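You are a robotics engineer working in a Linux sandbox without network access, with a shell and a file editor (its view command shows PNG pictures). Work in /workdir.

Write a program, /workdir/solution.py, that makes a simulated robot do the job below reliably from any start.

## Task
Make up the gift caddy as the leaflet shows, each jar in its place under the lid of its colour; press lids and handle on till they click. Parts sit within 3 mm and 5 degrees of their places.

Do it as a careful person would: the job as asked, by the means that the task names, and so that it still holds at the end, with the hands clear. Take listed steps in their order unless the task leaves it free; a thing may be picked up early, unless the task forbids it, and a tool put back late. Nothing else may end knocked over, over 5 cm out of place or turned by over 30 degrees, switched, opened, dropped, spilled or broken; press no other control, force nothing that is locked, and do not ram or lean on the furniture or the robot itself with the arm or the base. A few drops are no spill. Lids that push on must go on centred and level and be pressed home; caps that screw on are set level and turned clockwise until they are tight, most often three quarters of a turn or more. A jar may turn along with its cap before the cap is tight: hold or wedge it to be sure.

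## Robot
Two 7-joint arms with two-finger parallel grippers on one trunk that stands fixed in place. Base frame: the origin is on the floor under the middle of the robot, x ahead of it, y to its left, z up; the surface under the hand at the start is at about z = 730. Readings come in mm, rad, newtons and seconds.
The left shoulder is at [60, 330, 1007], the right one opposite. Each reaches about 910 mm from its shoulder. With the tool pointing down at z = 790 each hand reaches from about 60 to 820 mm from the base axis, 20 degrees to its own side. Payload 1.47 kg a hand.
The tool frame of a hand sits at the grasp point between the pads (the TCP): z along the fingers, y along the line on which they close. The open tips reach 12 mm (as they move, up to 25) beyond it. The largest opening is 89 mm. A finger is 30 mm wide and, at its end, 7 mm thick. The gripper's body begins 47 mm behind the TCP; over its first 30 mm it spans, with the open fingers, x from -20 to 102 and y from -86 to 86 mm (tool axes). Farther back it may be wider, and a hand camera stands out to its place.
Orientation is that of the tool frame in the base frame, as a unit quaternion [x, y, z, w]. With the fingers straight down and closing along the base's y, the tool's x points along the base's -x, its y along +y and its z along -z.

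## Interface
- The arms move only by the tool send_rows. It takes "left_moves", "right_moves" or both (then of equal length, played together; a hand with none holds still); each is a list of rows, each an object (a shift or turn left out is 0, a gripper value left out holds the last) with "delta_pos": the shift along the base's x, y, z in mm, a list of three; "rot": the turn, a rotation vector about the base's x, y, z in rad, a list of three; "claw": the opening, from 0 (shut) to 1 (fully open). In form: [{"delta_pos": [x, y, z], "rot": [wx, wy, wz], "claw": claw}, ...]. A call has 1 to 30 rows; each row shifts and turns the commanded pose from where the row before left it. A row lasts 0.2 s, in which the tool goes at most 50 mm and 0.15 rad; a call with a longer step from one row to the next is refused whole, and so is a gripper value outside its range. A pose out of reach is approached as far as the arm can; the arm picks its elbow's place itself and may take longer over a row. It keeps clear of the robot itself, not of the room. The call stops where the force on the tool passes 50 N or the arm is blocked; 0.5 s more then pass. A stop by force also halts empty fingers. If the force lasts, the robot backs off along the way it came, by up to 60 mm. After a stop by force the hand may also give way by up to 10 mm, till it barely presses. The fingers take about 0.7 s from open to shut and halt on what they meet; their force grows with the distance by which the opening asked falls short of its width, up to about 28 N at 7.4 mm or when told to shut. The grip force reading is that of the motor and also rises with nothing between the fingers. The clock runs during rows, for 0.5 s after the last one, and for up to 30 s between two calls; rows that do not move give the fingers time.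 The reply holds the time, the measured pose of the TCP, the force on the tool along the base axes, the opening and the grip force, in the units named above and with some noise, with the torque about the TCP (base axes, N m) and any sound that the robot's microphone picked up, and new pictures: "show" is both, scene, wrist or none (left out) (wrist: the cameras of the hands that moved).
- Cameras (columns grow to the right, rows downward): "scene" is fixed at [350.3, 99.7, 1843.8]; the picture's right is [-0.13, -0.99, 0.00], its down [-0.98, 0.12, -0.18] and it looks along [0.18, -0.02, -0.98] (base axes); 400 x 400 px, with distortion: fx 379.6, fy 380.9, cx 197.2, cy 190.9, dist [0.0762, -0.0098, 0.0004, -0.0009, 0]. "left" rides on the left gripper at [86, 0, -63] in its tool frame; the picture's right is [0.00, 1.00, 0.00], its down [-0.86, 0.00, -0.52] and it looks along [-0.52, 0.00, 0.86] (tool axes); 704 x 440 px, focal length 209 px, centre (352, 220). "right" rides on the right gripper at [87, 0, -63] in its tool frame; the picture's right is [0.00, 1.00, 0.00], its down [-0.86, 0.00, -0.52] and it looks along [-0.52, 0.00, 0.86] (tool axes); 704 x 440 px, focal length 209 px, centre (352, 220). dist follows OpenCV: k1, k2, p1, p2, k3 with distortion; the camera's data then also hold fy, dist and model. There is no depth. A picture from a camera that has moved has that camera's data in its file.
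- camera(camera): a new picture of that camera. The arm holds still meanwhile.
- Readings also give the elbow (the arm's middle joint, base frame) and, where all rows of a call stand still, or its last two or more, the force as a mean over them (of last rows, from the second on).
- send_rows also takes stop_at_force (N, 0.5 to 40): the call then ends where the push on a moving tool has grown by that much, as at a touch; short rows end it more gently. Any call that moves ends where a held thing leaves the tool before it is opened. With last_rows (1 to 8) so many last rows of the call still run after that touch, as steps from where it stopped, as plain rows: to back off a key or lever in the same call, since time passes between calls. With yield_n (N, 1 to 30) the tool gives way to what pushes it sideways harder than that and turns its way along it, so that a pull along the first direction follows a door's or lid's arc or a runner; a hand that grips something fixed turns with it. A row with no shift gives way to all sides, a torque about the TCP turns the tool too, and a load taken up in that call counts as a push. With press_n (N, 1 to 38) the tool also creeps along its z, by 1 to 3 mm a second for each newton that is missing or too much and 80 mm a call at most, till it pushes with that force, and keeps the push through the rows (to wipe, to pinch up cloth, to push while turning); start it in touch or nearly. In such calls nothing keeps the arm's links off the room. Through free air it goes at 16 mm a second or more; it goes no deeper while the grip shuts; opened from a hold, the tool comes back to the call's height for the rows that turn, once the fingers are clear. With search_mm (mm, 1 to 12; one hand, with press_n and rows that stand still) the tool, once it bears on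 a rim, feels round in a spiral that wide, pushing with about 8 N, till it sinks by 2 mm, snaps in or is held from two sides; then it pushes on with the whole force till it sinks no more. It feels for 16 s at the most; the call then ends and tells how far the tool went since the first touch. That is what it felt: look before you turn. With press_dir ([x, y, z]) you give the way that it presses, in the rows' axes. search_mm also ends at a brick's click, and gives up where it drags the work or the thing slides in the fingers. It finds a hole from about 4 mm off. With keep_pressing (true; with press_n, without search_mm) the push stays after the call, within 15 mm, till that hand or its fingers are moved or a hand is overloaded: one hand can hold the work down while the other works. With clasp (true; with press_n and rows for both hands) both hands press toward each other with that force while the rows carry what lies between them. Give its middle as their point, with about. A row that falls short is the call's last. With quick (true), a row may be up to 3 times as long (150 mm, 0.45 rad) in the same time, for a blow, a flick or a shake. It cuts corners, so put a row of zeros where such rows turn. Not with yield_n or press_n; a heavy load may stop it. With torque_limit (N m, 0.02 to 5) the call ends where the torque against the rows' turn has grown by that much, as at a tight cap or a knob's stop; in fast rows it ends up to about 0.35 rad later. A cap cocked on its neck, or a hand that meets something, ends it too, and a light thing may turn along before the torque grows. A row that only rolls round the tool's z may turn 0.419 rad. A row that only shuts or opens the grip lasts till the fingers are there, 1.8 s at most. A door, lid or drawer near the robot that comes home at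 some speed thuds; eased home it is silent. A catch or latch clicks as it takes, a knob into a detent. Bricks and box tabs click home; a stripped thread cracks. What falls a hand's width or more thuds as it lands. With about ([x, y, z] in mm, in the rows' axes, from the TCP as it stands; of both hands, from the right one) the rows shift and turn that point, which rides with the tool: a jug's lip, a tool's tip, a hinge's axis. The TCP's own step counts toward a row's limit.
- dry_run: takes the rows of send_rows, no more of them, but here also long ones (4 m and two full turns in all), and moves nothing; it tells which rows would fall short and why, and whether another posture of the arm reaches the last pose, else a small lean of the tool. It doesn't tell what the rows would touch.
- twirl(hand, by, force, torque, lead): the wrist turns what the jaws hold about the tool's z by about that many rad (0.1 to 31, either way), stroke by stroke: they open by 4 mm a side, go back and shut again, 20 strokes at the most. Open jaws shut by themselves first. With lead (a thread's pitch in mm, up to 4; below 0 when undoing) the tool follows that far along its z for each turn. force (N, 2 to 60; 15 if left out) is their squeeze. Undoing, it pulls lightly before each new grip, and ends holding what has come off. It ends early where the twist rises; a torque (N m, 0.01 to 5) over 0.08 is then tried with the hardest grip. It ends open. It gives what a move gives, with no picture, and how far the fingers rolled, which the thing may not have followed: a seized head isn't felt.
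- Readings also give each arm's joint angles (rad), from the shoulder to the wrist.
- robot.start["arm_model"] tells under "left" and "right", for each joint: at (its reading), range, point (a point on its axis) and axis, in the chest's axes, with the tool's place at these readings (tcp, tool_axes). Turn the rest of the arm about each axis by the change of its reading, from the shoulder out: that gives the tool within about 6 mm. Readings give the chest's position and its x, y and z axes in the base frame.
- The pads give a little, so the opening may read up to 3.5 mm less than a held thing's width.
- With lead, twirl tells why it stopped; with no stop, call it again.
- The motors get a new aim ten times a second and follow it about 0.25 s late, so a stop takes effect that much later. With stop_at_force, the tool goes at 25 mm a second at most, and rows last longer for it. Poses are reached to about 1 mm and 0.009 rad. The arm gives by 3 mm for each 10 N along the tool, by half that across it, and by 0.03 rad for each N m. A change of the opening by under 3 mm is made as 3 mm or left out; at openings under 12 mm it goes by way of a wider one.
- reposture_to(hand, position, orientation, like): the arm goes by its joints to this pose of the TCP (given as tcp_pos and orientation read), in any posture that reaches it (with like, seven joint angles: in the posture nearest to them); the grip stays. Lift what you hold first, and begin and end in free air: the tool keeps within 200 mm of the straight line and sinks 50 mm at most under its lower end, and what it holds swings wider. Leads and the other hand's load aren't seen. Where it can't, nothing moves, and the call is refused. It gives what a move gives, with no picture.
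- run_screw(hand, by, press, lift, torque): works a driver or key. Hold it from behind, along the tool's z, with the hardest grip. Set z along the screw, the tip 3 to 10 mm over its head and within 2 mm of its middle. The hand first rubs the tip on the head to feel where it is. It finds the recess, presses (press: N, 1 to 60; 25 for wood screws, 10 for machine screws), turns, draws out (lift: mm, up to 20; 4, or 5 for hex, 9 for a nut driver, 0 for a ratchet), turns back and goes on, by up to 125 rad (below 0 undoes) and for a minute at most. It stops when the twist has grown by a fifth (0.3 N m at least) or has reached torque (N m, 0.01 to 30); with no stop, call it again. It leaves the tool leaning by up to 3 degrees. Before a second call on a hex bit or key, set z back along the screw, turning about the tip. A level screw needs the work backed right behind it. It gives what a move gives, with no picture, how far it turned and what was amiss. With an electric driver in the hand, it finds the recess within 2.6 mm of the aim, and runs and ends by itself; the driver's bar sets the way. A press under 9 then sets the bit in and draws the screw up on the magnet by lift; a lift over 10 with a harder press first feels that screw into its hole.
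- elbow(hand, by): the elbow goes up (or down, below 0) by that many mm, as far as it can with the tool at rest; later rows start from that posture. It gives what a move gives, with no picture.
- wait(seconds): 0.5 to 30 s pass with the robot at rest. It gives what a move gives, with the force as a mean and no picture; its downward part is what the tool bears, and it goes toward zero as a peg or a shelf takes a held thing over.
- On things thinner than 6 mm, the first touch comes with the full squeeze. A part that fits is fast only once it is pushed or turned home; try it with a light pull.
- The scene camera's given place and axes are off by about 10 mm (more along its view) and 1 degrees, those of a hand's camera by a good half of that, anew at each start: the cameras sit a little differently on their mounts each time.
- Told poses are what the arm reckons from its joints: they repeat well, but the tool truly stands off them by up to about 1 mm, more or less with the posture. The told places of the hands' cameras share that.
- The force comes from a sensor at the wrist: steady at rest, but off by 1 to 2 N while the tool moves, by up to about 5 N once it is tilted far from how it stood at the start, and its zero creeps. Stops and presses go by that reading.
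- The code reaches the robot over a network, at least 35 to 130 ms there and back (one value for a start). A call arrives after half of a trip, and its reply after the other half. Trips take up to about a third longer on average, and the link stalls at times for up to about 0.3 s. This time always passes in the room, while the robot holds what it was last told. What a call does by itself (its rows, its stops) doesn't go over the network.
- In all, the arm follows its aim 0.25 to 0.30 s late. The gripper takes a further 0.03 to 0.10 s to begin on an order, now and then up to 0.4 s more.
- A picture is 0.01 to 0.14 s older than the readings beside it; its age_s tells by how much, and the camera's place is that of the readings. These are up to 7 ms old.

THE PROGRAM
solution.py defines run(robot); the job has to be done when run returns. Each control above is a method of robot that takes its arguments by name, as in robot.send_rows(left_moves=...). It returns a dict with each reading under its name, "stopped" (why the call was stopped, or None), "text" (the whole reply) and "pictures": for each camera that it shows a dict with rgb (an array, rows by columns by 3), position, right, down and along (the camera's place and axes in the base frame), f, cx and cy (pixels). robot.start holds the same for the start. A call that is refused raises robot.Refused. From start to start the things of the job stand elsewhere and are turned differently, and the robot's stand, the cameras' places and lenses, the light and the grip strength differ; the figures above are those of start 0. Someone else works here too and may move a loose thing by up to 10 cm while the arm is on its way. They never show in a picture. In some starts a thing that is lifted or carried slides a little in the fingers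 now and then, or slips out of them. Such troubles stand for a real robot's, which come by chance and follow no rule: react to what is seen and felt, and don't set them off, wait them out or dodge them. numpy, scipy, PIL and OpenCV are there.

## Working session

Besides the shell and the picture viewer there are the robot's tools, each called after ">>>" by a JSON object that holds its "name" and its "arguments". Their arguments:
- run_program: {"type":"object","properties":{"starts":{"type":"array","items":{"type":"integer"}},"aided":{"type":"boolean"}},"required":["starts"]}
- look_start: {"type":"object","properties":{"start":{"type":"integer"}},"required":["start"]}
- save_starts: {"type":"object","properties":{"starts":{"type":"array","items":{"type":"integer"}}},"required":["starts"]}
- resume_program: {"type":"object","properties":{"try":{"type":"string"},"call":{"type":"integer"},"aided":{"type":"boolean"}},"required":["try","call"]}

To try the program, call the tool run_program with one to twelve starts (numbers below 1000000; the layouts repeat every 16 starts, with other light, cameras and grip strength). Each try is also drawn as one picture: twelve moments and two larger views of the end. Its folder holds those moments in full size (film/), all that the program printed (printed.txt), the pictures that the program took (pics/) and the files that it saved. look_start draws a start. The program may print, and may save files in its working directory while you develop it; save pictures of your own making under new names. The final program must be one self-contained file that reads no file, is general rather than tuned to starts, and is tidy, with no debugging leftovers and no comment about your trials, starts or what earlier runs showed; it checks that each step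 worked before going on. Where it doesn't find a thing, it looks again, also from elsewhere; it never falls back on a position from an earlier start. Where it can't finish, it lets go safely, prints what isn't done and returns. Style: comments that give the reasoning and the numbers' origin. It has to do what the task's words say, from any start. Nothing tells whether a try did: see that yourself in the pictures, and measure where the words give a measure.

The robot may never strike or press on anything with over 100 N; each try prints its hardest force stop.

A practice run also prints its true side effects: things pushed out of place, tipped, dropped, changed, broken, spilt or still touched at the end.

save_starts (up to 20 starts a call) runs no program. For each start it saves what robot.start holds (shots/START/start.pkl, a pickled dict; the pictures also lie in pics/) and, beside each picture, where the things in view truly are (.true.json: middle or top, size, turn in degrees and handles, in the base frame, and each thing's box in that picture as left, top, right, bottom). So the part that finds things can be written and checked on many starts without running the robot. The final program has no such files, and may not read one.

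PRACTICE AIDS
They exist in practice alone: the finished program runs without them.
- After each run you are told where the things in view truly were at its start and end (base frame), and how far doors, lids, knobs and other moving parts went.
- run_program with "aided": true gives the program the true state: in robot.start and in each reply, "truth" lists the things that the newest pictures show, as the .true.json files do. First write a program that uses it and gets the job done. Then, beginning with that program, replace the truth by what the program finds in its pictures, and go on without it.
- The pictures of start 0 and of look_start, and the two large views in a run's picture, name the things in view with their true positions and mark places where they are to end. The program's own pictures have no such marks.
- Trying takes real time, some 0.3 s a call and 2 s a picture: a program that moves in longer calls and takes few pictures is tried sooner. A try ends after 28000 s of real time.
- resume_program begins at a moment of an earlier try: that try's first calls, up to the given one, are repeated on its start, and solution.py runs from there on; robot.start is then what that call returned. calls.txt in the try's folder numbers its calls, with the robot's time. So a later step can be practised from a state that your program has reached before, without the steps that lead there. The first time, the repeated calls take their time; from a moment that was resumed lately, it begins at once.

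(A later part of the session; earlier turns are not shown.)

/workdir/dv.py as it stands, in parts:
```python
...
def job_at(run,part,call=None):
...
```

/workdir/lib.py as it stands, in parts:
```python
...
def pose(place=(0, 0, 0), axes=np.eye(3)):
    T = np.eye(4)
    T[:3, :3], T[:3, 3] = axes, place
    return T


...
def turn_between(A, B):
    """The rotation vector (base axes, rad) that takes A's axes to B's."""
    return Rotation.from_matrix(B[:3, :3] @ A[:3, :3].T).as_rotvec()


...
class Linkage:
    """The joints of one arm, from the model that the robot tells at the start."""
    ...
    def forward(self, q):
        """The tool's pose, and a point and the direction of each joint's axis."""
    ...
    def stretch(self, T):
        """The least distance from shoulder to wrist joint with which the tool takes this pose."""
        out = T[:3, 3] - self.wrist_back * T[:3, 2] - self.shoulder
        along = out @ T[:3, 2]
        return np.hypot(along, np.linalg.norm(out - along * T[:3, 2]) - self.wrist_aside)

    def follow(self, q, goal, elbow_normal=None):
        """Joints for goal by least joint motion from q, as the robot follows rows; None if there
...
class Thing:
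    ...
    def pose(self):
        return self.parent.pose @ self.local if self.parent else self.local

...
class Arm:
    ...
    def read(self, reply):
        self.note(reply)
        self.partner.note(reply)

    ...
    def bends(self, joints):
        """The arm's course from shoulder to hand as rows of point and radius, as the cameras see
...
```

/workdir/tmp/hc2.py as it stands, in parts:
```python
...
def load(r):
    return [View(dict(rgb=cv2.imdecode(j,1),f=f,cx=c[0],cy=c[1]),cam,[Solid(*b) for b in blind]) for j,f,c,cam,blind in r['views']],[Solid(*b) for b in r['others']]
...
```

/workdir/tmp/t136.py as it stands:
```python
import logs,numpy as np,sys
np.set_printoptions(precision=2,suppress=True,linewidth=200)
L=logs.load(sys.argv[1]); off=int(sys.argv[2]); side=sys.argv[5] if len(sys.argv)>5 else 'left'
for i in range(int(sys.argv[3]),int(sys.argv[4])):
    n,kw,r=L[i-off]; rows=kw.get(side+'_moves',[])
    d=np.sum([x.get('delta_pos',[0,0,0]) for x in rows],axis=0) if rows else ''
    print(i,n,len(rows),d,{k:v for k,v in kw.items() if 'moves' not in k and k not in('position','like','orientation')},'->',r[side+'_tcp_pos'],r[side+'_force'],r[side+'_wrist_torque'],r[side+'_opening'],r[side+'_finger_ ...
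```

```bash
cd /workdir && cat logs.py; ls runs | sed 's/_.*//' | uniq -c | tail -30; ls runs/*/log.pkl | wc -l; du -sh runs; df -h . | tail -1; grep -l "arm was blocked" runs/*/dbg.txt runs/*/printed.txt | head -30
```

```text
import pickle,cv2,glob,numpy as np
def load(run):
    d=sorted(glob.glob(f'runs/{run}*'))[-1] if '/' not in run else run
    f=open(d+'/log.pkl','rb'); out=[]
    while True:
        try: n,kw,r=pickle.load(f)
        except (EOFError,pickle.UnpicklingError): break
        if isinstance(r,dict) and r.get('pictures'):
            for v in r['pictures'].values(): v['rgb']=cv2.imdecode(v['rgb'],1)
        out.append((n,kw,r))
    return out
class Refused(Exception): pass
class End(BaseException): pass
class Replay:
    Refused=Refused
    def __init__(s,run,strict=True):
        s.log=load(run); s.start=s.log[0][2]; s.i=0; s.strict=strict
    def __getattr__(s,name):
        def call(**kw):
            s.i+=1
            if s.i>=len(s.log): raise End('log ended')
            n,k,r=s.log[s.i]
            if n!=name: raise End(f'call {s.i}: log has {n}, program called {name}')
            if isinstance(r,str): raise Refused(r)
            return r
        return call
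      4 026
      6 027
      6 028
      6 029
      5 030
      8 031
     12 032
      6 036
      5 037
     12 038
     12 039
     12 040
      4 042
      2 043
     12 044
      1 045
      2 046
     12 047
      2 048
      1 050
      1 051
      1 052
     12 053
     12 054
      3 055
      1 056
      1 057
      1 058
      1 059
     12 060
182
15G	runs
/dev/vda        252G   18G   64G  22% /
runs/013_start0/dbg.txt
runs/016_start4/dbg.txt
runs/017_start10/dbg.txt
runs/017_start14/dbg.txt
runs/025_start29/dbg.txt
runs/027_start30/dbg.txt
runs/028_start18/dbg.txt
runs/028_start19/dbg.txt
runs/032_start52/dbg.txt
runs/036_start1042/dbg.txt
runs/060_start140/dbg.txt
runs/060_start143/dbg.txt
runs/003_start0/printed.txt
runs/004_start0/printed.txt
runs/009_start0/printed.txt
runs/013_start0/printed.txt
runs/016_start4/printed.txt
runs/017_start10/printed.txt
runs/017_start14/printed.txt
runs/036_start1042/printed.txt
runs/060_start143/printed.txt
```

```bash
cd /workdir && grep "arm was blocked" runs/0[2-6]*/dbg.txt | grep -v start143 | cut -c1-200; cat > tmp/coll.py <<'E'
# collect all send_rows moves with joints before/after
import pickle,glob,numpy as np
out=[]
for d in sorted(glob.glob('runs/0[3-9]*')):
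    try: f=open(d+'/log.pkl','rb')
    except OSError: continue
    prev=None; i=0; start=None
    while True:
        try: n,kw,r=pickle.load(f)
        except Exception: break
        if isinstance(r,dict):
            r={k:v for k,v in r.items() if k not in('pictures','truth','text')}
            if start is None: start=r
            if prev is not None and 'arm_model' in start: out.append((d,i,n,kw,prev,r,start))
            prev=r
        i+=1
pickle.dump(out,open('tmp/moves.pkl','wb')); print(len(out))
E
time python tmp/coll.py
```

```text
runs/025_start29/dbg.txt:548  1237    [stop] stopped in row 6 (left hand): the arm was blocked (hand on something outside); the commanded pose is now the measured one
runs/025_start29/dbg.txt:548  1237 TROUBLE the left hand didn't get there: stopped in row 6 (left hand): the arm was blocked (hand on something outside); the commanded pose is now the measured one
runs/027_start30/dbg.txt: 68   158    [stop] stopped in row 7 (left hand): the arm was blocked; the commanded pose is now the measured one
runs/027_start30/dbg.txt: 69   161    [stop] stopped in row 4 (left hand): the arm was blocked; the commanded pose is now the measured one
runs/027_start30/dbg.txt: 69   161 TROUBLE the left hand didn't get there: stopped in row 4 (left hand): the arm was blocked; the commanded pose is now the measured one
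runs/028_start18/dbg.txt:198   468    [stop] stopped in row 7 (left hand): the arm was blocked (forearm on something outside); the commanded pose is now the measured one
runs/028_start19/dbg.txt:204   614    [stop] stopped in row 1 (left hand): the arm was blocked (forearm on something outside); the commanded pose is now the measured one
runs/028_start19/dbg.txt:204   614 TROUBLE the left hand didn't get there: stopped in row 1 (left hand): the arm was blocked (forearm on something outside); the commanded pose is now the measured one
runs/032_start52/dbg.txt:  3     9    [stop] stopped (left hand): the arm was blocked (forearm on something outside); the commanded pose is now the measured one
runs/036_start1042/dbg.txt:  4    11    [stop] stopped (left hand): the arm was blocked (forearm on something outside); the commanded pose is now the measured one
runs/060_start140/dbg.txt:346   691    [stop] stopped in row 10 (right hand): the arm was blocked; the commanded pose is now the measured one
19971
real	0m4.247s
user	0m2.699s
sys	0m1.422s
```

```bash
cd /workdir && cat > tmp/dev_el.py <<'E'
import pickle,numpy as np
from lib import *
np.set_printoptions(precision=2,suppress=True,linewidth=200)
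M=pickle.load(open('tmp/moves.pkl','rb')); LK={}; res=[]
def T_of(r,s): return pose(r[s+'_tcp_pos'],Rotation.from_quat(r[s+'_orientation']).as_matrix())
for d,i,n,kw,prev,r,start in M:
    if n!='send_rows': continue
    s='left' if 'left_moves' in kw else 'right'; rows=kw[s+'_moves']
    A,B=T_of(prev,s),T_of(r,s)
    if sum(np.linalg.norm(x.get('delta_pos',0))+200*np.linalg.norm(x.get('rot',0)) for x in rows)<60: continue
    lk=LK.setdefault((d,s),None) or LK.__setitem__((d,s),Linkage(start,s)) or LK[d,s]
    q=np.array(prev[s+'_joint angles']); T=lk.forward(q)[0]; qs=[q]
    if r['stopped']: rows=[dict(delta_pos=(B-A)[:3,3]/5,rot=turn_between(A,B)/5)]*5
    for x in rows:
        T=pose(T[:3,3]+x.get('delta_pos',0),Rotation.from_rotvec(np.array(x.get('rot',[0,0,0]),float)).as_matrix()@T[:3,:3])
        q=lk.follow(q,T)
        if q is None: break
        qs.append(q)
    if q is None: continue
    qs=np.array(qs); qa=np.array(r[s+'_joint angles'])
    dev=lk.forward(qa)[1][3]-lk.forward(q)[1][3]
    res.append((d,i,s,qs,qa,dev,r['stopped']))
pickle.dump(res,open('tmp/dev_el.pkl','wb')); print(len(res)); print(lk.limits)
E
time PYTHONPATH=.:$PYTHONPATH python tmp/dev_el.py; cat > tmp/dev_el2.py <<'E'
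import pickle,numpy as np
np.set_printoptions(precision=2,suppress=True,linewidth=220)
res=pickle.load(open('tmp/dev_el.pkl','rb'))
D=np.array([np.linalg.norm(x[5]) for x in res]); print(np.percentile(D,[50,90,95,99,99.5,100]))
q4=np.array([x[3][:,3].max() for x in res])
for a,b in zip([0,2.2,2.4,2.5,2.6,2.65,2.7,2.75,2.8],[2.2,2.4,2.5,2.6,2.65,2.7,2.75,2.8,3.2]):
    m=(q4>=a)&(q4<b); print(a,b,m.sum(),np.percentile(D[m],[50,90,99,100]) if m.any() else '')
for k in np.argsort(-D)[:45]:
    d,i,s,qs,qa,dev,st=res[k]; print(d[5:],i,s[0],dev.round(),qs[0],qs[-1],qa,bool(st))
E
python tmp/dev_el2.py
```

```text
1697
[[-3.05  3.05]
 [-2.02  2.06]
 [-3.05  3.05]
 [-0.05  3.16]
 [-3.05  3.05]
 [-1.66  3.11]
 [-3.05  3.05]]
[  1.41   3.72   5.01  13.97  67.58 411.41]
0 2.2 1291 [ 1.29  3.09  4.73 13.93]
2.2 2.4 153 [ 1.71  4.39 40.9  89.44]
2.4 2.5 56 [  1.59   4.9  189.87 411.41]
2.5 2.6 63 [2.33 6.25 9.38 9.4 ]
2.6 2.65 21 [3.07 6.88 8.68 8.99]
2.65 2.7 15 [ 1.33 14.02 60.97 67.88]
2.7 2.75 41 [ 3.88 14.99 79.57 79.87]
2.75 2.8 22 [ 3.18 67.62 70.64 70.73]
2.8 3.2 35 [ 1.3   6.43 20.88 26.24]
030_start17 168 l [190. 173. 322.] [ 0.08  0.61  0.03  1.81 -0.02  0.73 -1.45] [ 2.16  1.74 -1.56  2.45 -0.28 -0.3   0.42] [ 0.96  0.24 -0.07  2.35 -2.17  1.22  1.13] False
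030_start23 162 r [ 57. -66. -18.] [-0.31  0.26  0.59  2.38  0.86 -0.38 -0.75] [ 1.    0.09 -0.74  2.28  1.    0.01 -0.93] [-0.58  0.31  0.95  1.88  2.32 -0.38 -2.44] False
060_start143 252 l [-16.  77. -10.] [-0.25 -0.78  0.01  2.74  0.43  1.22 -1.75] [-0.26 -0.78  0.    2.75  0.42  1.22 -1.75] [ 0.1  -0.83 -0.3   2.76  0.19  1.15 -1.53] True
060_start143 225 l [-17.  77.  -7.] [-0.3  -0.79  0.05  2.75  0.46  1.24 -1.78] [-0.31 -0.79  0.05  2.75  0.46  1.24 -1.78] [ 0.05 -0.82 -0.26  2.77  0.23  1.15 -1.56] True
030_start19 189 r [ 51. -53. -13.] [-0.32  0.27  0.61  2.37  0.9  -0.38 -0.79] [ 1.31  0.1  -1.09  2.33  0.84 -0.03 -0.7 ] [-0.46  0.24  0.79  1.93  2.29 -0.36 -2.3 ] False
060_start143 147 l [-16.  69.  -8.] [-0.25 -0.79  0.    2.75  0.44  1.22 -1.76] [-0.27 -0.78  0.01  2.76  0.42  1.21 -1.74] [ 0.05 -0.82 -0.27  2.77  0.21  1.14 -1.54] True
060_start143 238 l [-14.  68.  -7.] [-0.25 -0.79  0.01  2.75  0.43  1.22 -1.75] [-0.26 -0.79  0.    2.75  0.42  1.22 -1.75] [ 0.06 -0.83 -0.27  2.77  0.21  1.15 -1.55] True
030_start23 49 l [-2. 30. 61.] [-0.27  0.15  0.15  2.23  0.98  0.91 -2.12] [-0.76 -1.32  1.6   2.25  0.84  0.81  0.86] [-0.67 -1.11  1.48  2.44  0.89  0.56  0.45] False
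060_start143 199 l [-14.  66.  -7.] [-0.25 -0.79  0.01  2.75  0.43  1.22 -1.75] [-0.26 -0.79  0.    2.75  0.43  1.22 -1.75] [ 0.05 -0.82 -0.26  2.77  0.23  1.15 -1.56] True
060_start143 212 l [-15.  66.  -7.] [-0.25 -0.79  0.01  2.75  0.43  1.22 -1.75] [-0.26 -0.78  0.01  2.75  0.43  1.22 -1.75] [ 0.05 -0.82 -0.26  2.77  0.23  1.15 -1.56] True
060_start143 173 l [-14.  66.  -7.] [-0.26 -0.79  0.01  2.75  0.43  1.22 -1.75] [-0.26 -0.79  0.01  2.75  0.43  1.22 -1.75] [ 0.05 -0.82 -0.26  2.77  0.23  1.15 -1.57] True
060_start143 160 l [-14.  65.  -7.] [-0.26 -0.79  0.01  2.75  0.44  1.22 -1.75] [-0.26 -0.79  0.01  2.75  0.43  1.22 -1.75] [ 0.05 -0.82 -0.26  2.77  0.24  1.15 -1.57] True
060_start143 186 l [-13.  65.  -7.] [-0.25 -0.79  0.01  2.75  0.43  1.22 -1.75] [-0.26 -0.79  0.    2.76  0.42  1.22 -1.75] [ 0.04 -0.82 -0.26  2.77  0.23  1.15 -1.56] True
043_start5 249 l [16. 16. 14.] [ 1.11  0.41 -0.11  2.2  -0.85  0.85 -0.74] [ 1.47  0.83 -0.84  2.77 -0.32 -1.27  0.6 ] [ 1.38  0.77 -0.76  2.77 -0.31 -1.25  0.51] False
032_start47 232 l [ 8. 17.  0.] [ 0.56  0.28  0.2   2.63  0.3  -0.15 -0.34] [ 0.53  0.66 -0.13  1.54  0.36  0.62 -0.61] [ 0.41  0.66  0.02  1.54  0.23  0.59 -0.53] False
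042_start3 126 l [  5. -18.  -2.] [ 1.54  1.27 -1.26  1.92  0.84  0.96  1.27] [ 2.64  0.21 -2.8   2.64  0.82  0.87 -2.13] [ 2.37  0.23 -2.54  2.63  0.88  0.91 -2.18] False
048_start108 201 l [ -2. -15.  -1.] [ 0.69  0.25  0.07  2.69  0.01 -0.18 -0.04] [ 0.17  0.63 -0.03  1.56  0.39  0.67 -0.91] [ 0.27  0.64 -0.15  1.55  0.5   0.69 -0.97] False
045_start94 128 r [-5. 13.  0.] [ 1.73  1.32 -1.32  1.38  0.65  0.87  0.98] [ 0.21  0.27  0.17  2.03  1.09  0.44 -1.58] [ 0.41  0.27 -0.04  2.03  1.16  0.48 -1.61] False
055_start140 358 l [ 1. 11.  8.] [ 0.41  0.33  0.26  2.73  0.33 -0.44 -0.22] [ 0.88  0.81 -0.85  1.59  1.26  0.83 -1.3 ] [ 0.83  0.76 -0.76  1.6   1.2   0.77 -1.29] False
059_start136 34 l [ 4. 12.  1.] [ 0.53  0.37 -0.18  2.23 -1.01  0.53 -1.11] [ 0.48  0.66 -0.23  2.73 -0.05 -1.25  0.15] [ 0.41  0.65 -0.16  2.73 -0.04 -1.25  0.11] False
055_start136 116 l [ 3. 10.  1.] [ 0.72 -0.04 -0.12  2.77  1.13  0.07 -1.3 ] [ 0.39  0.82 -0.2   1.16  0.44  0.88 -0.74] [ 0.33  0.81 -0.1   1.16  0.34  0.86 -0.69] False
042_start5 161 r [ 5. -7.  3.] [ 0.53  0.81 -0.    2.61  0.01 -1.29 -0.  ] [ 1.08  0.66 -0.47  1.68  0.2   1.43 -0.25] [ 1.03  0.64 -0.4   1.68  0.16  1.42 -0.22] False
060_start140 196 l [1. 9. 1.] [ 0.71  0.24  0.05  2.69 -0.   -0.17 -0.03] [ 0.2   0.63 -0.06  1.56  0.43  0.68 -0.93] [ 0.13  0.63  0.01  1.56  0.37  0.67 -0.9 ] False
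060_start146 187 l [-3. -9.  0.] [ 0.48  0.07  0.11  2.54 -0.01  0.53  0.07] [ 0.31  0.69 -0.03  1.27  0.02  1.19  0.02] [ 0.37  0.69 -0.12  1.27  0.08  1.18 -0.01] False
060_start144 116 l [ 3.  9. -1.] [ 0.21  0.2  -0.14  2.54 -0.07  0.01  0.15] [ 0.25  0.75  0.08  1.28  0.18  0.79 -0.59] [ 0.19  0.75  0.16  1.28  0.1   0.78 -0.55] False
045_start94 126 r [ 2. -2.  9.] [ 0.58  0.43  0.01  2.3   0.   -0.42 -0.01] [ 1.74  1.36 -1.37  1.37  0.72  0.89  0.95] [ 1.73  1.32 -1.32  1.38  0.65  0.87  0.99] False
030_start17 279 r [-1.  1.  9.] [-0.05  0.3   0.24  2.53  0.31 -0.66 -0.2 ] [-0.31  1.47  1.52  1.17 -0.82  0.8  -0.82] [-0.3   1.43  1.47  1.17 -0.73  0.77 -0.85] False
032_start55 208 l [ 4.  8. -1.] [ 0.2   0.03 -0.11  2.63  0.17  0.36 -0.58] [ 0.42  0.67  0.07  1.32  0.    1.02 -0.32] [ 0.36  0.68  0.15  1.32 -0.06  1.02 -0.28] False
042_start5 65 r [ 1. -8.  2.] [ 0.04 -0.81  0.01  2.71 -0.01  1.07  0.05] [ 0.29  1.17 -0.39  0.98  1.5   1.47 -2.09] [ 0.25  1.16 -0.29  0.97  1.42  1.43 -2.09] False
032_start46 261 r [-4.  7.  1.] [ 0.92  0.45 -0.19  2.45 -0.33 -0.29  0.32] [ 0.33  0.66  0.18  1.64 -0.2   0.33  0.09] [ 0.38  0.65  0.12  1.64 -0.12  0.34  0.04] False
055_start140 205 l [-1. -8. -1.] [ 0.71  0.25  0.05  2.69  0.01 -0.18 -0.04] [ 0.32  0.56 -0.1   1.71  0.12  0.49 -0.11] [ 0.38  0.57 -0.16  1.7   0.19  0.5  -0.15] False
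031_start38 204 l [-2. -8.  2.] [ 0.94  0.52  0.1   2.3   0.17 -0.21 -0.2 ] [ 0.04  0.72  0.24  1.48  0.39  0.64 -1.13] [ 0.09  0.71  0.17  1.48  0.47  0.66 -1.18] False
032_start46 397 r [ 0. -7. -4.] [-1.67  0.65  2.02  2.09 -1.15  0.78  0.83] [-1.32  0.51  1.37  2.26 -1.78  0.37  1.44] [-1.33  0.54  1.4   2.26 -1.78  0.4   1.42] False
046_start94 409 r [ 2. -3. -7.] [ 0.07  0.29  0.08  2.53  0.23 -0.65 -0.12] [ 2.9  -1.25 -1.92  1.25 -0.46  0.55 -0.86] [ 2.89 -1.28 -1.88  1.25 -0.53  0.56 -0.82] False
032_start48 118 l [ 2.  8. -0.] [ 0.23  0.2  -0.15  2.54 -0.12  0.02  0.2 ] [ 0.25  0.75  0.08  1.27  0.17  0.79 -0.59] [ 0.2   0.75  0.16  1.28  0.1   0.78 -0.55] False
030_start28 253 r [ 1. -8.  0.] [-0.3   0.27  0.59  2.37  0.91 -0.38 -0.79] [ 0.03  0.05  0.38  2.15  2.12 -0.36 -1.87] [-0.46  0.07  0.9   2.18  2.01 -0.38 -1.77] False
060_start144 65 r [ 1. -8.  2.] [ 0.04 -0.81  0.    2.71 -0.01  1.07  0.05] [ 0.3   1.17 -0.39  0.98  1.5   1.47 -2.09] [ 0.25  1.16 -0.3   0.97  1.43  1.43 -2.09] False
055_start131 250 r [-5.  6.  1.] [-0.1   0.66  0.02  1.75  0.19  0.74  1.35] [ 0.12  0.38  0.49  1.64 -0.17  1.31  0.12] [ 0.2   0.36  0.39  1.64 -0.13  1.3   0.1 ] True
042_start0 65 r [ 1. -8.  2.] [ 0.04 -0.81 -0.01  2.71 -0.01  1.07  0.04] [ 0.29  1.18 -0.39  0.96  1.51  1.47 -2.09] [ 0.25  1.17 -0.29  0.96  1.42  1.42 -2.08] False
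060_start140 412 r [ 3. -6. -4.] [-1.35  0.53  1.41  2.26 -1.76  0.39  1.41] [-1.72  0.61  2.04  2.09 -1.08  0.74  0.79] [-1.7   0.63  2.03  2.09 -1.1   0.77  0.8 ] False
031_start42 65 r [ 1. -7.  3.] [ 0.04 -0.81  0.    2.71 -0.01  1.07  0.04] [ 0.28  1.17 -0.37  0.97  1.49  1.46 -2.09] [ 0.25  1.16 -0.29  0.97  1.43  1.43 -2.08] False
043_start5 65 r [ 1. -7.  2.] [ 0.04 -0.81  0.    2.71 -0.01  1.07  0.04] [ 0.29  1.17 -0.38  0.98  1.49  1.46 -2.09] [ 0.25  1.16 -0.3   0.98  1.43  1.43 -2.1 ] False
046_start104 156 l [2. 7. 0.] [ 0.04  0.04 -0.07  2.62  0.03  0.34 -0.06] [ 0.24  0.69  0.12  1.3  -0.02  1.03 -0.45] [ 0.19  0.69  0.2   1.31 -0.08  1.02 -0.42] False
060_start146 129 l [-0. -5. -6.] [-1.33 -0.48  1.6   2.66  1.23  0.5  -1.04] [-2.3  -0.99  2.13  1.19  0.91  1.11 -0.39] [-2.28 -1.02  2.09  1.19  0.96  1.13 -0.4 ] False
042_start3 65 r [ 1. -6.  3.] [ 0.04 -0.82 -0.    2.71 -0.01  1.07  0.04] [ 0.3   1.21 -0.37  0.9   1.49  1.46 -2.06] [ 0.26  1.19 -0.27  0.9   1.41  1.41 -2.06] False
real	0m11.780s
user	0m11.863s
sys	0m0.115s
```

```bash
cd /workdir && cat > tmp/t143.py <<'E'
from dv import *
np.set_printoptions(precision=2,suppress=True,linewidth=200)
J,L=job_at('060_start143',6)
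a=J.arms[0]; lk=a.linkage
for i in (141,143,147,150):
    a.read(L[i-1][2]); q=a.joints; T=lk.forward(q)[0]; print(i)
    for x in L[i][1]['left_moves']:
        T=pose(T[:3,3]+x.get('delta_pos',0),Rotation.from_rotvec(np.array(x.get('rot',[0,0,0]),float)).as_matrix()@T[:3,:3])
        q=lk.follow(q,T); B=a.bends(q); print('  ',T[:3,3].round(),q,B[1,:3].round(),round(lk.stretch(T)),round((B[:,1]+B[:,3]).max()), 'wrist',B[7,:3].round())
import pickle
res=pickle.load(open('tmp/dev_el.pkl','rb'))
for x in sorted(res,key=lambda x:-x[3][:,3].max())[:40]: print(x[0][5:],x[1],x[2][0],round(x[3][:,3].max(),2),x[5].round(),x[3][np.argmax(x[3][:,3])])
E
PYTHONPATH=.:$PYTHONPATH python tmp/t143.py
```

```text
141
   [370. 293. 934.] [-0.29 -0.51  0.03  2.68  0.66  1.12 -2.  ] [ -32.  301. 1289.] 263 471 wrist [ 283.  387. 1159.]
   [362. 261. 934.] [-0.24 -0.57  0.09  2.73  0.72  1.1  -1.94] [ -49.  298. 1282.] 247 445 wrist [ 273.  359. 1156.]
   [355. 230. 934.] [-0.19 -0.62  0.15  2.77  0.77  1.07 -1.87] [ -64.  297. 1275.] 234 441 wrist [ 263.  331. 1154.]
   [347. 198. 934.] [-0.14 -0.66  0.22  2.79  0.84  1.04 -1.81] [ -77.  299. 1269.] 224 442 wrist [ 254.  303. 1151.]
   [340. 167. 934.] [-0.08 -0.69  0.3   2.81  0.91  1.   -1.74] [ -86.  302. 1265.] 218 444 wrist [ 244.  275. 1148.]
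143
   [295.   5. 905.] [-0.18 -0.68  1.41  2.5  -0.11  0.75  1.63] [-107.  248. 1239.] 325 392 wrist [ 114.   20. 1088.]
   [271.  27. 905.] [-0.   -0.72  1.31  2.59 -0.09  0.78  1.64] [-123.  279. 1236.] 301 392 wrist [  90.   42. 1089.]
   [247.  50. 905.] [ 0.17 -0.77  1.23  2.67 -0.05  0.83  1.64] [-137.  313. 1229.] 278 396 wrist [  67.   64. 1089.]
   [224.  72. 905.] [ 0.33 -0.84  1.16  2.74 -0.    0.89  1.65] [-148.  351. 1219.] 258 431 wrist [  43.   87. 1089.]
   [224.  72. 905.] [ 0.33 -0.84  1.16  2.74 -0.    0.89  1.65] [-148.  351. 1219.] 258 431 wrist [  43.   87. 1089.]
147
   [322. 307. 959.] [-0.25 -0.79  0.    2.75  0.44  1.22 -1.76] [-104.  287. 1251.] 248 467 wrist [ 231.  373. 1191.]
   [320. 277. 959.] [-0.21 -0.83  0.07  2.78  0.49  1.21 -1.69] [-115.  289. 1244.] 240 443 wrist [ 227.  348. 1189.]
   [317. 247. 959.] [-0.16 -0.85  0.14  2.79  0.55  1.19 -1.62] [-123.  293. 1239.] 234 436 wrist [ 223.  322. 1187.]
   [312. 237. 956.] [-0.16 -0.95  0.19  2.85  0.61  1.16 -1.52] [-145.  288. 1219.] 213 431 wrist [ 203.  311. 1179.]
   [306. 226. 954.] [-0.15 -1.06  0.24  2.91  0.66  1.14 -1.4 ] [-166.  284. 1195.] 194 426 wrist [ 184.  299. 1169.]
   [301. 216. 952.] [-0.13 -1.17  0.31  2.97  0.72  1.12 -1.27] [-186.  283. 1168.] 176 424 wrist [ 165.  286. 1160.]
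   [295. 205. 949.] [-0.1  -1.28  0.39  3.02  0.79  1.11 -1.13] [-204.  284. 1137.] 161 423 wrist [ 147.  273. 1149.]
   [290. 195. 947.] [-0.06 -1.39  0.48  3.06  0.84  1.11 -0.97] [-218.  290. 1104.] 147 425 wrist [ 130.  260. 1139.]
   [284. 184. 944.] [-0.01 -1.5   0.59  3.08  0.9   1.12 -0.8 ] [-229.  299. 1071.] 137 430 wrist [ 114.  247. 1128.]
   [279. 174. 942.] [ 0.05 -1.59  0.71  3.1   0.95  1.13 -0.62] [-235.  310. 1041.] 132 435 wrist [  99.  233. 1118.]
   [273. 163. 940.] [ 0.1  -1.66  0.83  3.1   1.    1.14 -0.44] [-237.  321. 1016.] 130 440 wrist [  86.  219. 1108.]
   [268. 153. 937.] [ 0.14 -1.71  0.95  3.08  1.03  1.16 -0.26] [-237.  329.  995.] 133 441 wrist [  74.  204. 1100.]
   [262. 142. 935.] [ 0.16 -1.75  1.05  3.05  1.05  1.18 -0.1 ] [-236.  333.  980.] 141 439 wrist [  63.  188. 1093.]
   [257. 132. 933.] [ 0.17 -1.78  1.14  3.01  1.05  1.21  0.06] [-235.  332.  968.] 153 433 wrist [  53.  170. 1086.]
   [251. 121. 930.] [ 0.16 -1.8   1.2   2.95  1.05  1.24  0.21] [-233.  327.  958.] 168 424 wrist [  44.  151. 1081.]
   [246. 111. 928.] [ 0.14 -1.82  1.25  2.89  1.04  1.27  0.35] [-232.  320.  950.] 186 412 wrist [  36.  131. 1077.]
   [240. 100. 926.] [ 0.1  -1.84  1.28  2.83  1.01  1.31  0.48] [-230.  309.  944.] 205 399 wrist [  28.  109. 1073.]
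   [235.  90. 923.] [ 0.06 -1.85  1.3   2.76  0.99  1.36  0.61] [-228.  297.  939.] 227 392 wrist [  22.   87. 1070.]
   [229.  79. 921.] [ 0.01 -1.86  1.32  2.68  0.96  1.41  0.73] [-225.  283.  936.] 250 392 wrist [  17.   65. 1067.]
   [224.  69. 919.] [-0.04 -1.87  1.32  2.6   0.94  1.46  0.84] [-222.  268.  934.] 273 392 wrist [  13.   42. 1065.]
   [202.  89. 919.] [ 0.08 -1.9   1.31  2.66  0.89  1.52  0.88] [-225.  302.  925.] 257 392 wrist [  -9.   64. 1066.]
   [180. 109. 919.] [ 0.21 -1.93  1.3   2.71  0.85  1.58  0.91] [-223.  337.  916.] 243 429 wrist [ -30.   86. 1068.]
   [180. 109. 904.] [ 0.24 -1.94  1.36  2.72  0.89  1.58  0.94] [-221.  345.  910.] 237 433 wrist [ -30.   88. 1054.]
150
   [ 272.  208. 1054.] [-0.11 -1.32  0.31  2.71  0.5   1.38 -0.51] [-208.  285. 1128.] 257 426 wrist [ 118.  255. 1255.]
   [ 272.  208. 1036.] [-0.09 -1.35  0.33  2.77  0.52  1.35 -0.51] [-212.  287. 1120.] 239 427 wrist [ 118.  255. 1237.]
   [ 272.  208. 1017.] [-0.08 -1.37  0.35  2.83  0.54  1.32 -0.51] [-215.  290. 1113.] 222 430 wrist [ 117.  255. 1219.]
060_start146 151 l 2.89 [0. 1. 0.] [-0.18 -0.42  0.13  2.89  0.49  0.54 -1.25]
032_start50 138 l 2.89 [-2.  0. -0.] [-0.17 -0.42  0.12  2.89  0.49  0.55 -1.25]
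060_start146 159 l 2.89 [-0.  1. -0.] [-0.15 -0.42  0.1   2.89  0.47  0.54 -1.24]
042_start5 222 l 2.88 [-3. -4.  1.] [ 0.31 -0.13 -0.07  2.88  0.03  0.01 -0.06]
059_start136 40 l 2.86 [-0.  1.  0.] [ 0.43  0.21 -0.2   2.86 -0.05 -0.94  0.05]
031_start41 102 l 2.85 [0. 1. 0.] [ 0.24 -0.15 -0.03  2.85  0.55  0.25 -1.09]
032_start57 102 l 2.85 [-0.  1.  1.] [ 0.24 -0.14 -0.03  2.85  0.56  0.25 -1.1 ]
032_start56 146 l 2.84 [ 3.  6. -1.] [ 0.6  -0.18 -0.07  2.84  0.63  0.13 -0.87]
060_start150 113 l 2.84 [ 1.  1. -0.] [-0.17 -0.29  0.05  2.84  1.13  0.36 -1.68]
032_start54 169 l 2.83 [-0.  0. -0.] [-0.05 -0.76 -0.01  2.83 -0.14  0.68  0.29]
055_start136 116 l 2.83 [ 3. 10.  1.] [ 0.61 -0.18 -0.09  2.83  0.64  0.14 -0.89]
031_start40 116 l 2.83 [1. 6. 1.] [ 0.61 -0.18 -0.09  2.83  0.62  0.15 -0.88]
060_start140 112 l 2.83 [ 2.  4. -1.] [ 0.17 -0.21 -0.1   2.83  0.33  0.14 -0.51]
046_start104 116 l 2.83 [ 2.  6. -0.] [ 0.57 -0.17 -0.04  2.83  0.64  0.15 -0.87]
043_start5 249 l 2.82 [16. 16. 14.] [ 1.55  0.67 -0.96  2.82 -0.4  -1.17  0.57]
031_start44 112 l 2.82 [1. 5. 1.] [ 0.16 -0.21 -0.1   2.82  0.34  0.16 -0.53]
048_start108 139 l 2.82 [ 1.  4. -0.] [ 0.15 -0.21 -0.08  2.82  0.36  0.17 -0.54]
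055_start140 121 l 2.82 [0. 5. 1.] [ 0.14 -0.21 -0.08  2.82  0.33  0.16 -0.51]
031_start43 127 l 2.82 [ 1.  3. -0.] [ 0.24 -0.07  0.    2.82  0.04  0.13 -0.07]
032_start50 142 l 2.82 [ 0. -4. -4.] [-0.18 -0.15 -0.04  2.82  0.59  0.4  -1.54]
032_start47 131 l 2.81 [-1. -2.  0.] [-0.07 -0.2  -0.01  2.81  0.55  0.74 -2.36]
043_start5 296 l 2.81 [-1. -0.  0.] [-0.25 -0.22  0.03  2.81  0.76  0.56 -1.93]
060_start143 128 l 2.81 [-2. -3.  1.] [-0.07 -0.2  -0.    2.81  0.55  0.73 -2.36]
060_start143 180 l 2.81 [-0. -0. -0.] [-0.08 -0.69  0.3   2.81  0.91  1.   -1.74]
043_start5 295 l 2.81 [-0. -0. -0.] [-0.27 -0.27  0.04  2.81  0.71  0.6  -1.87]
060_start143 232 l 2.81 [-0.  0. -0.] [-0.08 -0.69  0.3   2.81  0.9   1.   -1.74]
060_start143 154 l 2.81 [-0.  0. -0.] [-0.08 -0.69  0.3   2.81  0.91  1.   -1.74]
060_start143 167 l 2.81 [-0. -1. -0.] [-0.08 -0.69  0.3   2.81  0.91  1.   -1.74]
060_start143 141 l 2.81 [-1. -0. -0.] [-0.08 -0.69  0.3   2.81  0.91  1.   -1.74]
060_start143 219 l 2.81 [0. 1. 0.] [-0.09 -0.69  0.3   2.81  0.91  1.01 -1.74]
060_start146 163 l 2.81 [-1. -0. -1.] [-0.01 -0.82  1.    2.81 -0.07  1.05  1.82]
060_start143 206 l 2.81 [-0.  0. -0.] [-0.09 -0.69  0.3   2.81  0.91  1.01 -1.74]
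060_start143 245 l 2.8 [-0. -0. -0.] [-0.09 -0.69  0.3   2.8   0.91  1.01 -1.74]
060_start143 193 l 2.8 [-0.  1. -0.] [-0.09 -0.69  0.3   2.8   0.91  1.01 -1.74]
032_start53 130 l 2.8 [-1. -4.  0.] [-0.38 -0.22  0.06  2.8   0.94  0.67 -2.15]
060_start149 131 l 2.8 [ 0. -1. -1.] [-0.35 -0.22  0.03  2.8   0.93  0.67 -2.14]
060_start147 55 r 2.79 [ 1. -4. -3.] [ 0.85 -0.64 -0.53  2.79 -0.76  0.57  0.83]
060_start146 168 l 2.77 [-1. -1. -1.] [ 0.01 -0.79  1.06  2.77 -0.09  0.96  1.77]
060_start143 148 l 2.77 [-1.  2. -1.] [ 0.05 -0.82 -0.27  2.77  0.21  1.14 -1.54]
031_start38 115 l 2.77 [-0.  5.  2.] [-0.14 -0.21 -0.07  2.77  1.09  0.24 -1.51]
```

```bash
cd /workdir && grep -v -e candidate -e scores runs/060_start140/dbg.txt | cut -c1-200 | awk '($1>=335 && $1<=350) || $1>=395'; echo; grep -v -e candidate -e scores runs/060_start136/dbg.txt | cut -c1-200 | awk '$1>=50' | head -60
```

```text
335   665    press [  0.9   0.1  14.4] [ 0.2  0.1 -0.4] False
336   666    [heard] snap
336   666    press [  1.    0.   16.4] [-0.3  0.2 -1.5] True
340   670   fit caddy: 0.45 [-0.  -0.2  0. ] [ 0.   0.   0.2]
340   670   fit blue lid: 0.82 [-0.1  0.   0. ] [ 0.  0. -0.]
340   670   miss [ 1.   0.3 -0. ] True
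340   670   drag right [ 898.4 -199.2  764.2] [-50.   0.   0.] 68 0
346   691    [stop] stopped in row 10 (right hand): the arm was blocked; the commanded pose is now the measured one
346   691    touch [  1.2   1.2  13.8] [ 0.8  0.2  0.9]
347   695    wiped [-48.4   1.2   2.6] [ 2.   0.3  3.9]
348   696 find again orange lid
395   796   lowered [ 0.7  1.  -1.3] [-0.3 -2.9  0.4] False
399   800   fit caddy: 0.62 [ 0.3  0.7  0. ] [ 0.   0.  -0.2]
399   800   low, high 0.69 0.54
399   800   fit card: 0.68 [-0.1  0.1 -0.1] [ 0.5  0.   0. ]
399   800 handle: right cost 33.0 tilt 45 x -38 yaw -0 -> 84 [-1.4  0.6  1.4  2.3 -1.8  0.5  1.4]
405   813   fit handle: 0.74 [-0.2 -1.8  0. ] [ 0.   0.   0.3]
407   817   gripped 16.0 [ 0.5  0.   0.4] [ 0.2  1.6 -0.1]
408   818   stuck [-0.8  1.8 -0.1]
410   820 TROUBLE the handle sticks in its stand
410   820 handle: right cost 33.0 tilt 44 x -38 yaw -0 -> 84 [ 0.4  0.1 -0.5  2.3 -1.5 -0.1  1.4]
415   831   fit handle: 0.76 [ 0.7  1.   0. ] [ 0.  -0.  -0.1]
417   835   gripped 16.0 [-0.9 -0.   0.6] [-0.4 -0.1  0.5]
423   849   in hand 2 0.52 0.52  [ 0.5  4.4 -2.9]
423   849   held
423   849   fit handle: 0.70 [ 0.7  0.1 -0.1] [-0.1 -0.1 -0.3]
423   849   fit caddy: 0.50 [-0.3  1.9  0. ] [ 0.  0. -0.]
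426   854   lowered [  1.2   0.7  24.4] [ 0.3  0.1  0. ] True
429   859   lowered [ 0.7 -0.6  1.4] [ 0.1 -0.3  0.7] True
430   860    press [ 0.2 -1.3  3.4] [-0.1  0.1 -0.1] False
431   861    press [ 0.5 -1.   7.1] [-0.1 -0.7 -0.7] False
432   862    press [ 0.4 -1.6  9.9] [ 0.4 -0.7 -0.8] False
433   863    press [-0.7 -1.9 13.3] [ 0.4 -0.7 -0.7] False
434   864    press [-1.  -2.8 16.7] [ 0.4 -0.6 -0.8] False
435   864    press [-0.1 -2.3 19.2] [ 0.1 -0.7 -0.9] False
436   865    [heard] snap
436   865    press [-1.4 -3.4 21.7] [ 0.3 -1.3 -2. ] True
441   876 cpu 96

 53   118   fit caddy: 0.70 [-0.3  1.6  0. ] [ 0.  0.  0.]
 53   118   fit long divider: 0.82 [ 0.8  0.1 -0.4] [ 0.2 -0.5  0. ]
 53   118 first short divider: left cost 14.2 tilt 0 x -26 yaw -90 -> -2 [ 0.4  0.4  0.   1.9 -0.   0.8 -1.1]
 59   129   fit first short divider: 0.90 [-0.2  1.3  0. ] [ 0.   0.  -0.1]
 61   132   gripped 4.0 [-0.6 -0.  -0.2] [ 0.  -0.1 -0.2]
 63   136    [stop] stopped in row 9 (left hand): the held thing left the tool; the commanded pose is now the measured one
 63   136 TROUBLE the first short divider slipped out of the fingers
 63   136 find again first short divider
 71   153   merits first short divider [0.73, 0.73, 0.73, 0.73, 0.73]
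 77   176   merits first short divider [0.67, 0.67, 0.68, 0.68, 0.69]
 77   176 found first short divider 70 [ 592.   75.  735.]
 77   176 first short divider: right cost 20.5 tilt 36 x -35 yaw 0 -> -2 [ 0.5 -0.1  0.1  2.2 -0.6  0.6  1.1]
 77   176 first short divider: left cost 11.1 tilt 0 x -26 yaw 0 -> -2 [ 0.7  0.4  0.   1.3 -0.   1.4  0.7]
 77   176 second short divider: left cost 15.7 tilt 12 x -27 yaw -90 -> -2 [ 0.3  0.3  0.1  2.2  0.3  0.6 -1.4]
 77   176 second short divider: left cost 15.7 tilt 12 x -27 yaw -90 -> -2 [ 0.3  0.3  0.1  2.2  0.3  0.6 -1.4]
 80   195   fit second short divider: 0.89 [-0.1  0.7  0. ] [ 0.   0.  -0.1]
 82   199   gripped 4.0 [-0.5 -0.  -0.4] [ 0.4  0.   0.4]
 87   211   in hand 2 0.36 0.84 SLID [  0.2  -0.  -15. ]
 87   211   held
 87   211   fit caddy: 0.69 [ 0.8  0.3  0. ] [ 0.   0.   0.1]
 89   216   entered True [ 2.7 -0.3 38.6] [ 0.3  0.2 -0.3]
 90   217   flush [-1.9 -0.1 39.1] [ 2.4  0.5  0.1] False
 91   221   level [  0.    0.2  32.5] [ 0.   0.2  0. ] False
 92   224   lowered [ 0.3  0.3  0.5] [-0.7  0.3  2.1] False
 96   229   fit caddy: 0.62 [-1.5  0.2  0. ] [ 0.   0.  -0.5]
 96   229   fit second short divider: 0.73 [-1.6  0.3  0.4] [ 0.5 -0.3 -0. ]
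 96   229   drag left [ 596.2   51.5  770.2] [-42.4  26.5   0. ] 0 -2
101   240    touch [ 0.4 -0.2  3.8] [-0.6  0.6  1. ]
102   244    wiped [-42.   26.7  -2.9] [ 1.   0.   3.3]
103   245 find again first short divider
110   261   merits first short divider [0.65, 0.65, 0.66, 0.66, 0.67]
116   285   merits first short divider [0.69, 0.69, 0.69, 0.69, 0.7]
116   285 found first short divider 70 [ 588.   77.  736.]
116   285 TROUBLE no hand can set the first short divider upright
116   285 STOPPED Traceback (most recent call last):
  File "solution.py", line 2477, in run
    self.persist(self.install, part)
    ~~~~~~~~~~~~^^^^^^^^^^^^^^^^^^^^
  File "solution.py", line 2558, in _saving
    return _persist(job, step, *how)
  File "solution.py", line 2446, in persist
    return step(*how)
  File "solution.py", line 2421, in install
    self.fetch(part)
    ~~~~~~~~~~^^^^^^
  File "solution.py", line 2054, in fetch
    self.set_upright(thing)
    ~~~~~~~~~~~~~~~~^^^^^^^
  File "solution.py", line 2025, in set_upright
    self.take_by(thing, lambda start: next(filter(None, choices(start)), None), failure)
    ~~~~~~~~~~~~^^^^^^^^^^^^^^^^^^^^^^^^^^^^^^^^^^^^^^^^^^^^^^^^^^^^^^^^^^^^^^^^^^^^^^^^
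  File "solution.py", line 2004, in take_by
    raise Impasse(failure)
<run_path>.Impasse: no hand can set the first short divider upright
117   298 cpu 63
```

```bash
cd /workdir && cat tmp/sheet2.py; ls runs/060_start136/pics | tail -30
```

```text
import sys,cv2,numpy as np,glob,os
d=sys.argv[1]; names=sys.argv[2:]
tiles=[]
for n in names:
    f=glob.glob(f'{d}/pics/{n}_*.png')[0]; im=cv2.imread(f); im=cv2.resize(im,(560,350)); cv2.putText(im,os.path.basename(f),(5,20),0,0.7,(0,255,255),2); tiles.append(im)
while len(tiles)%3: tiles.append(tiles[0]*0)
cv2.imwrite('tmp/sheet.png',np.vstack([np.hstack(tiles[i:i+3]) for i in range(0,len(tiles),3)]))
091_left.json
091_left.png
095_left.json
095_left.png
097_left.json
097_left.png
100_left.json
100_left.png
104_left.json
104_left.png
110_left.json
110_left.png
112_right.json
112_right.png
122_left.json
122_left.png
123_right.json
123_right.png
134_left.json
134_left.png
137_left.json
137_left.png
139_left.json
139_left.png
142_left.json
142_left.png
144_left.json
144_left.png
146_left.json
146_left.png
```

```bash
cd /workdir && python tmp/sheet2.py runs/060_start136 095 097 100 134 137 139 142 144 146; grep -e candidate -e scores runs/060_start136/dbg.txt | cut -c1-200 | tail -22; python tmp/t136.py 060_start140 0 404 411 right 2>&1 | tail -1; PYTHONPATH=. python tmp/t136.py 060_start140 0 403 411 right; PYTHONPATH=. python tmp/t136.py 060_start140 0 341 349 right
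```

```text
110   261   candidate first short divider [ 578.5   38.9  748. ] [ 0.2  1.  -0. ] 0.44
116   285   scores [ 586.    77.6  738.7] [ 100.  100.  100.  100.  100.  100.]
116   285   candidate first short divider [ 587.6   76.5  735.6] [-0.2 -0.9  0.3] 0.79
116   285   candidate first short divider [ 579.4   39.9  749.4] [ 0.2  0.9 -0.3] 0.73
116   285   candidate first short divider [ 587.6   76.5  735.6] [-0.2 -0.9  0.3] 0.79
116   285   candidate first short divider [ 579.4   39.9  749.4] [ 0.2  0.9 -0.3] 0.72
116   285   candidate first short divider [ 587.6   76.6  735.6] [-0.2 -0.9  0.3] 0.79
116   285   candidate first short divider [ 579.3   39.9  749.3] [ 0.2  0.9 -0.3] 0.72
116   285   candidate first short divider [ 587.6   76.6  735.6] [-0.2 -0.9  0.3] 0.79
116   285   candidate first short divider [ 579.4   39.9  749.4] [ 0.2  0.9 -0.3] 0.72
116   285   candidate first short divider [ 587.6   76.6  735.6] [-0.2 -0.9  0.3] 0.78
116   285   candidate first short divider [ 579.3   39.9  749.3] [ 0.2  0.9 -0.3] 0.72
116   285   candidate first short divider [ 587.6   76.6  735.6] [-0.2 -0.9  0.3] 0.79
116   285   candidate first short divider [ 579.3   39.9  749.4] [ 0.2  0.9 -0.3] 0.72
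116   285   candidate first short divider [ 583.    57.8  730. ] [ 0.  0.  1.] 0.25
116   285   candidate first short divider [ 579.9   43.   746. ] [ 0.  0.  1.] 0.19
116   285   candidate first short divider [ 589.8   77.   732. ] [-0.2 -1.   0. ] 0.36
116   285   candidate first short divider [ 587.5   78.8  748. ] [-0.2 -1.   0. ] 0.45
116   285   candidate first short divider [ 583.    57.8  770. ] [-0. -0. -1.] 0.24
116   285   candidate first short divider [ 582.2   54.   786. ] [-0. -0. -1.] 0.21
116   285   candidate first short divider [ 579.1   38.5  732. ] [ 0.2  1.  -0. ] 0.37
116   285   candidate first short divider [ 579.2   39.7  748. ] [ 0.2  1.  -0. ] 0.43
410 send_rows 3 [ 0.   -0.08 45.  ] {} -> [620.0, -292.0, 926.6] [0.1, -0.4, 0.5] [0.01, 0.06, 0.03] 40.0 0.0  NoneTraceback (most recent call last):
  File "/workdir/tmp/t136.py", line 1, in <module>
    import logs,numpy as np,sys
  File "/workdir/logs.py", line 1, in <module>
    import pickle,cv2,glob,numpy as np
ModuleNotFoundError: No module named 'cv2'
Traceback (most recent call last):
  File "/workdir/tmp/t136.py", line 1, in <module>
    import logs,numpy as np,sys
  File "/workdir/logs.py", line 1, in <module>
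    import pickle,cv2,glob,numpy as np
ModuleNotFoundError: No module named 'cv2'
```

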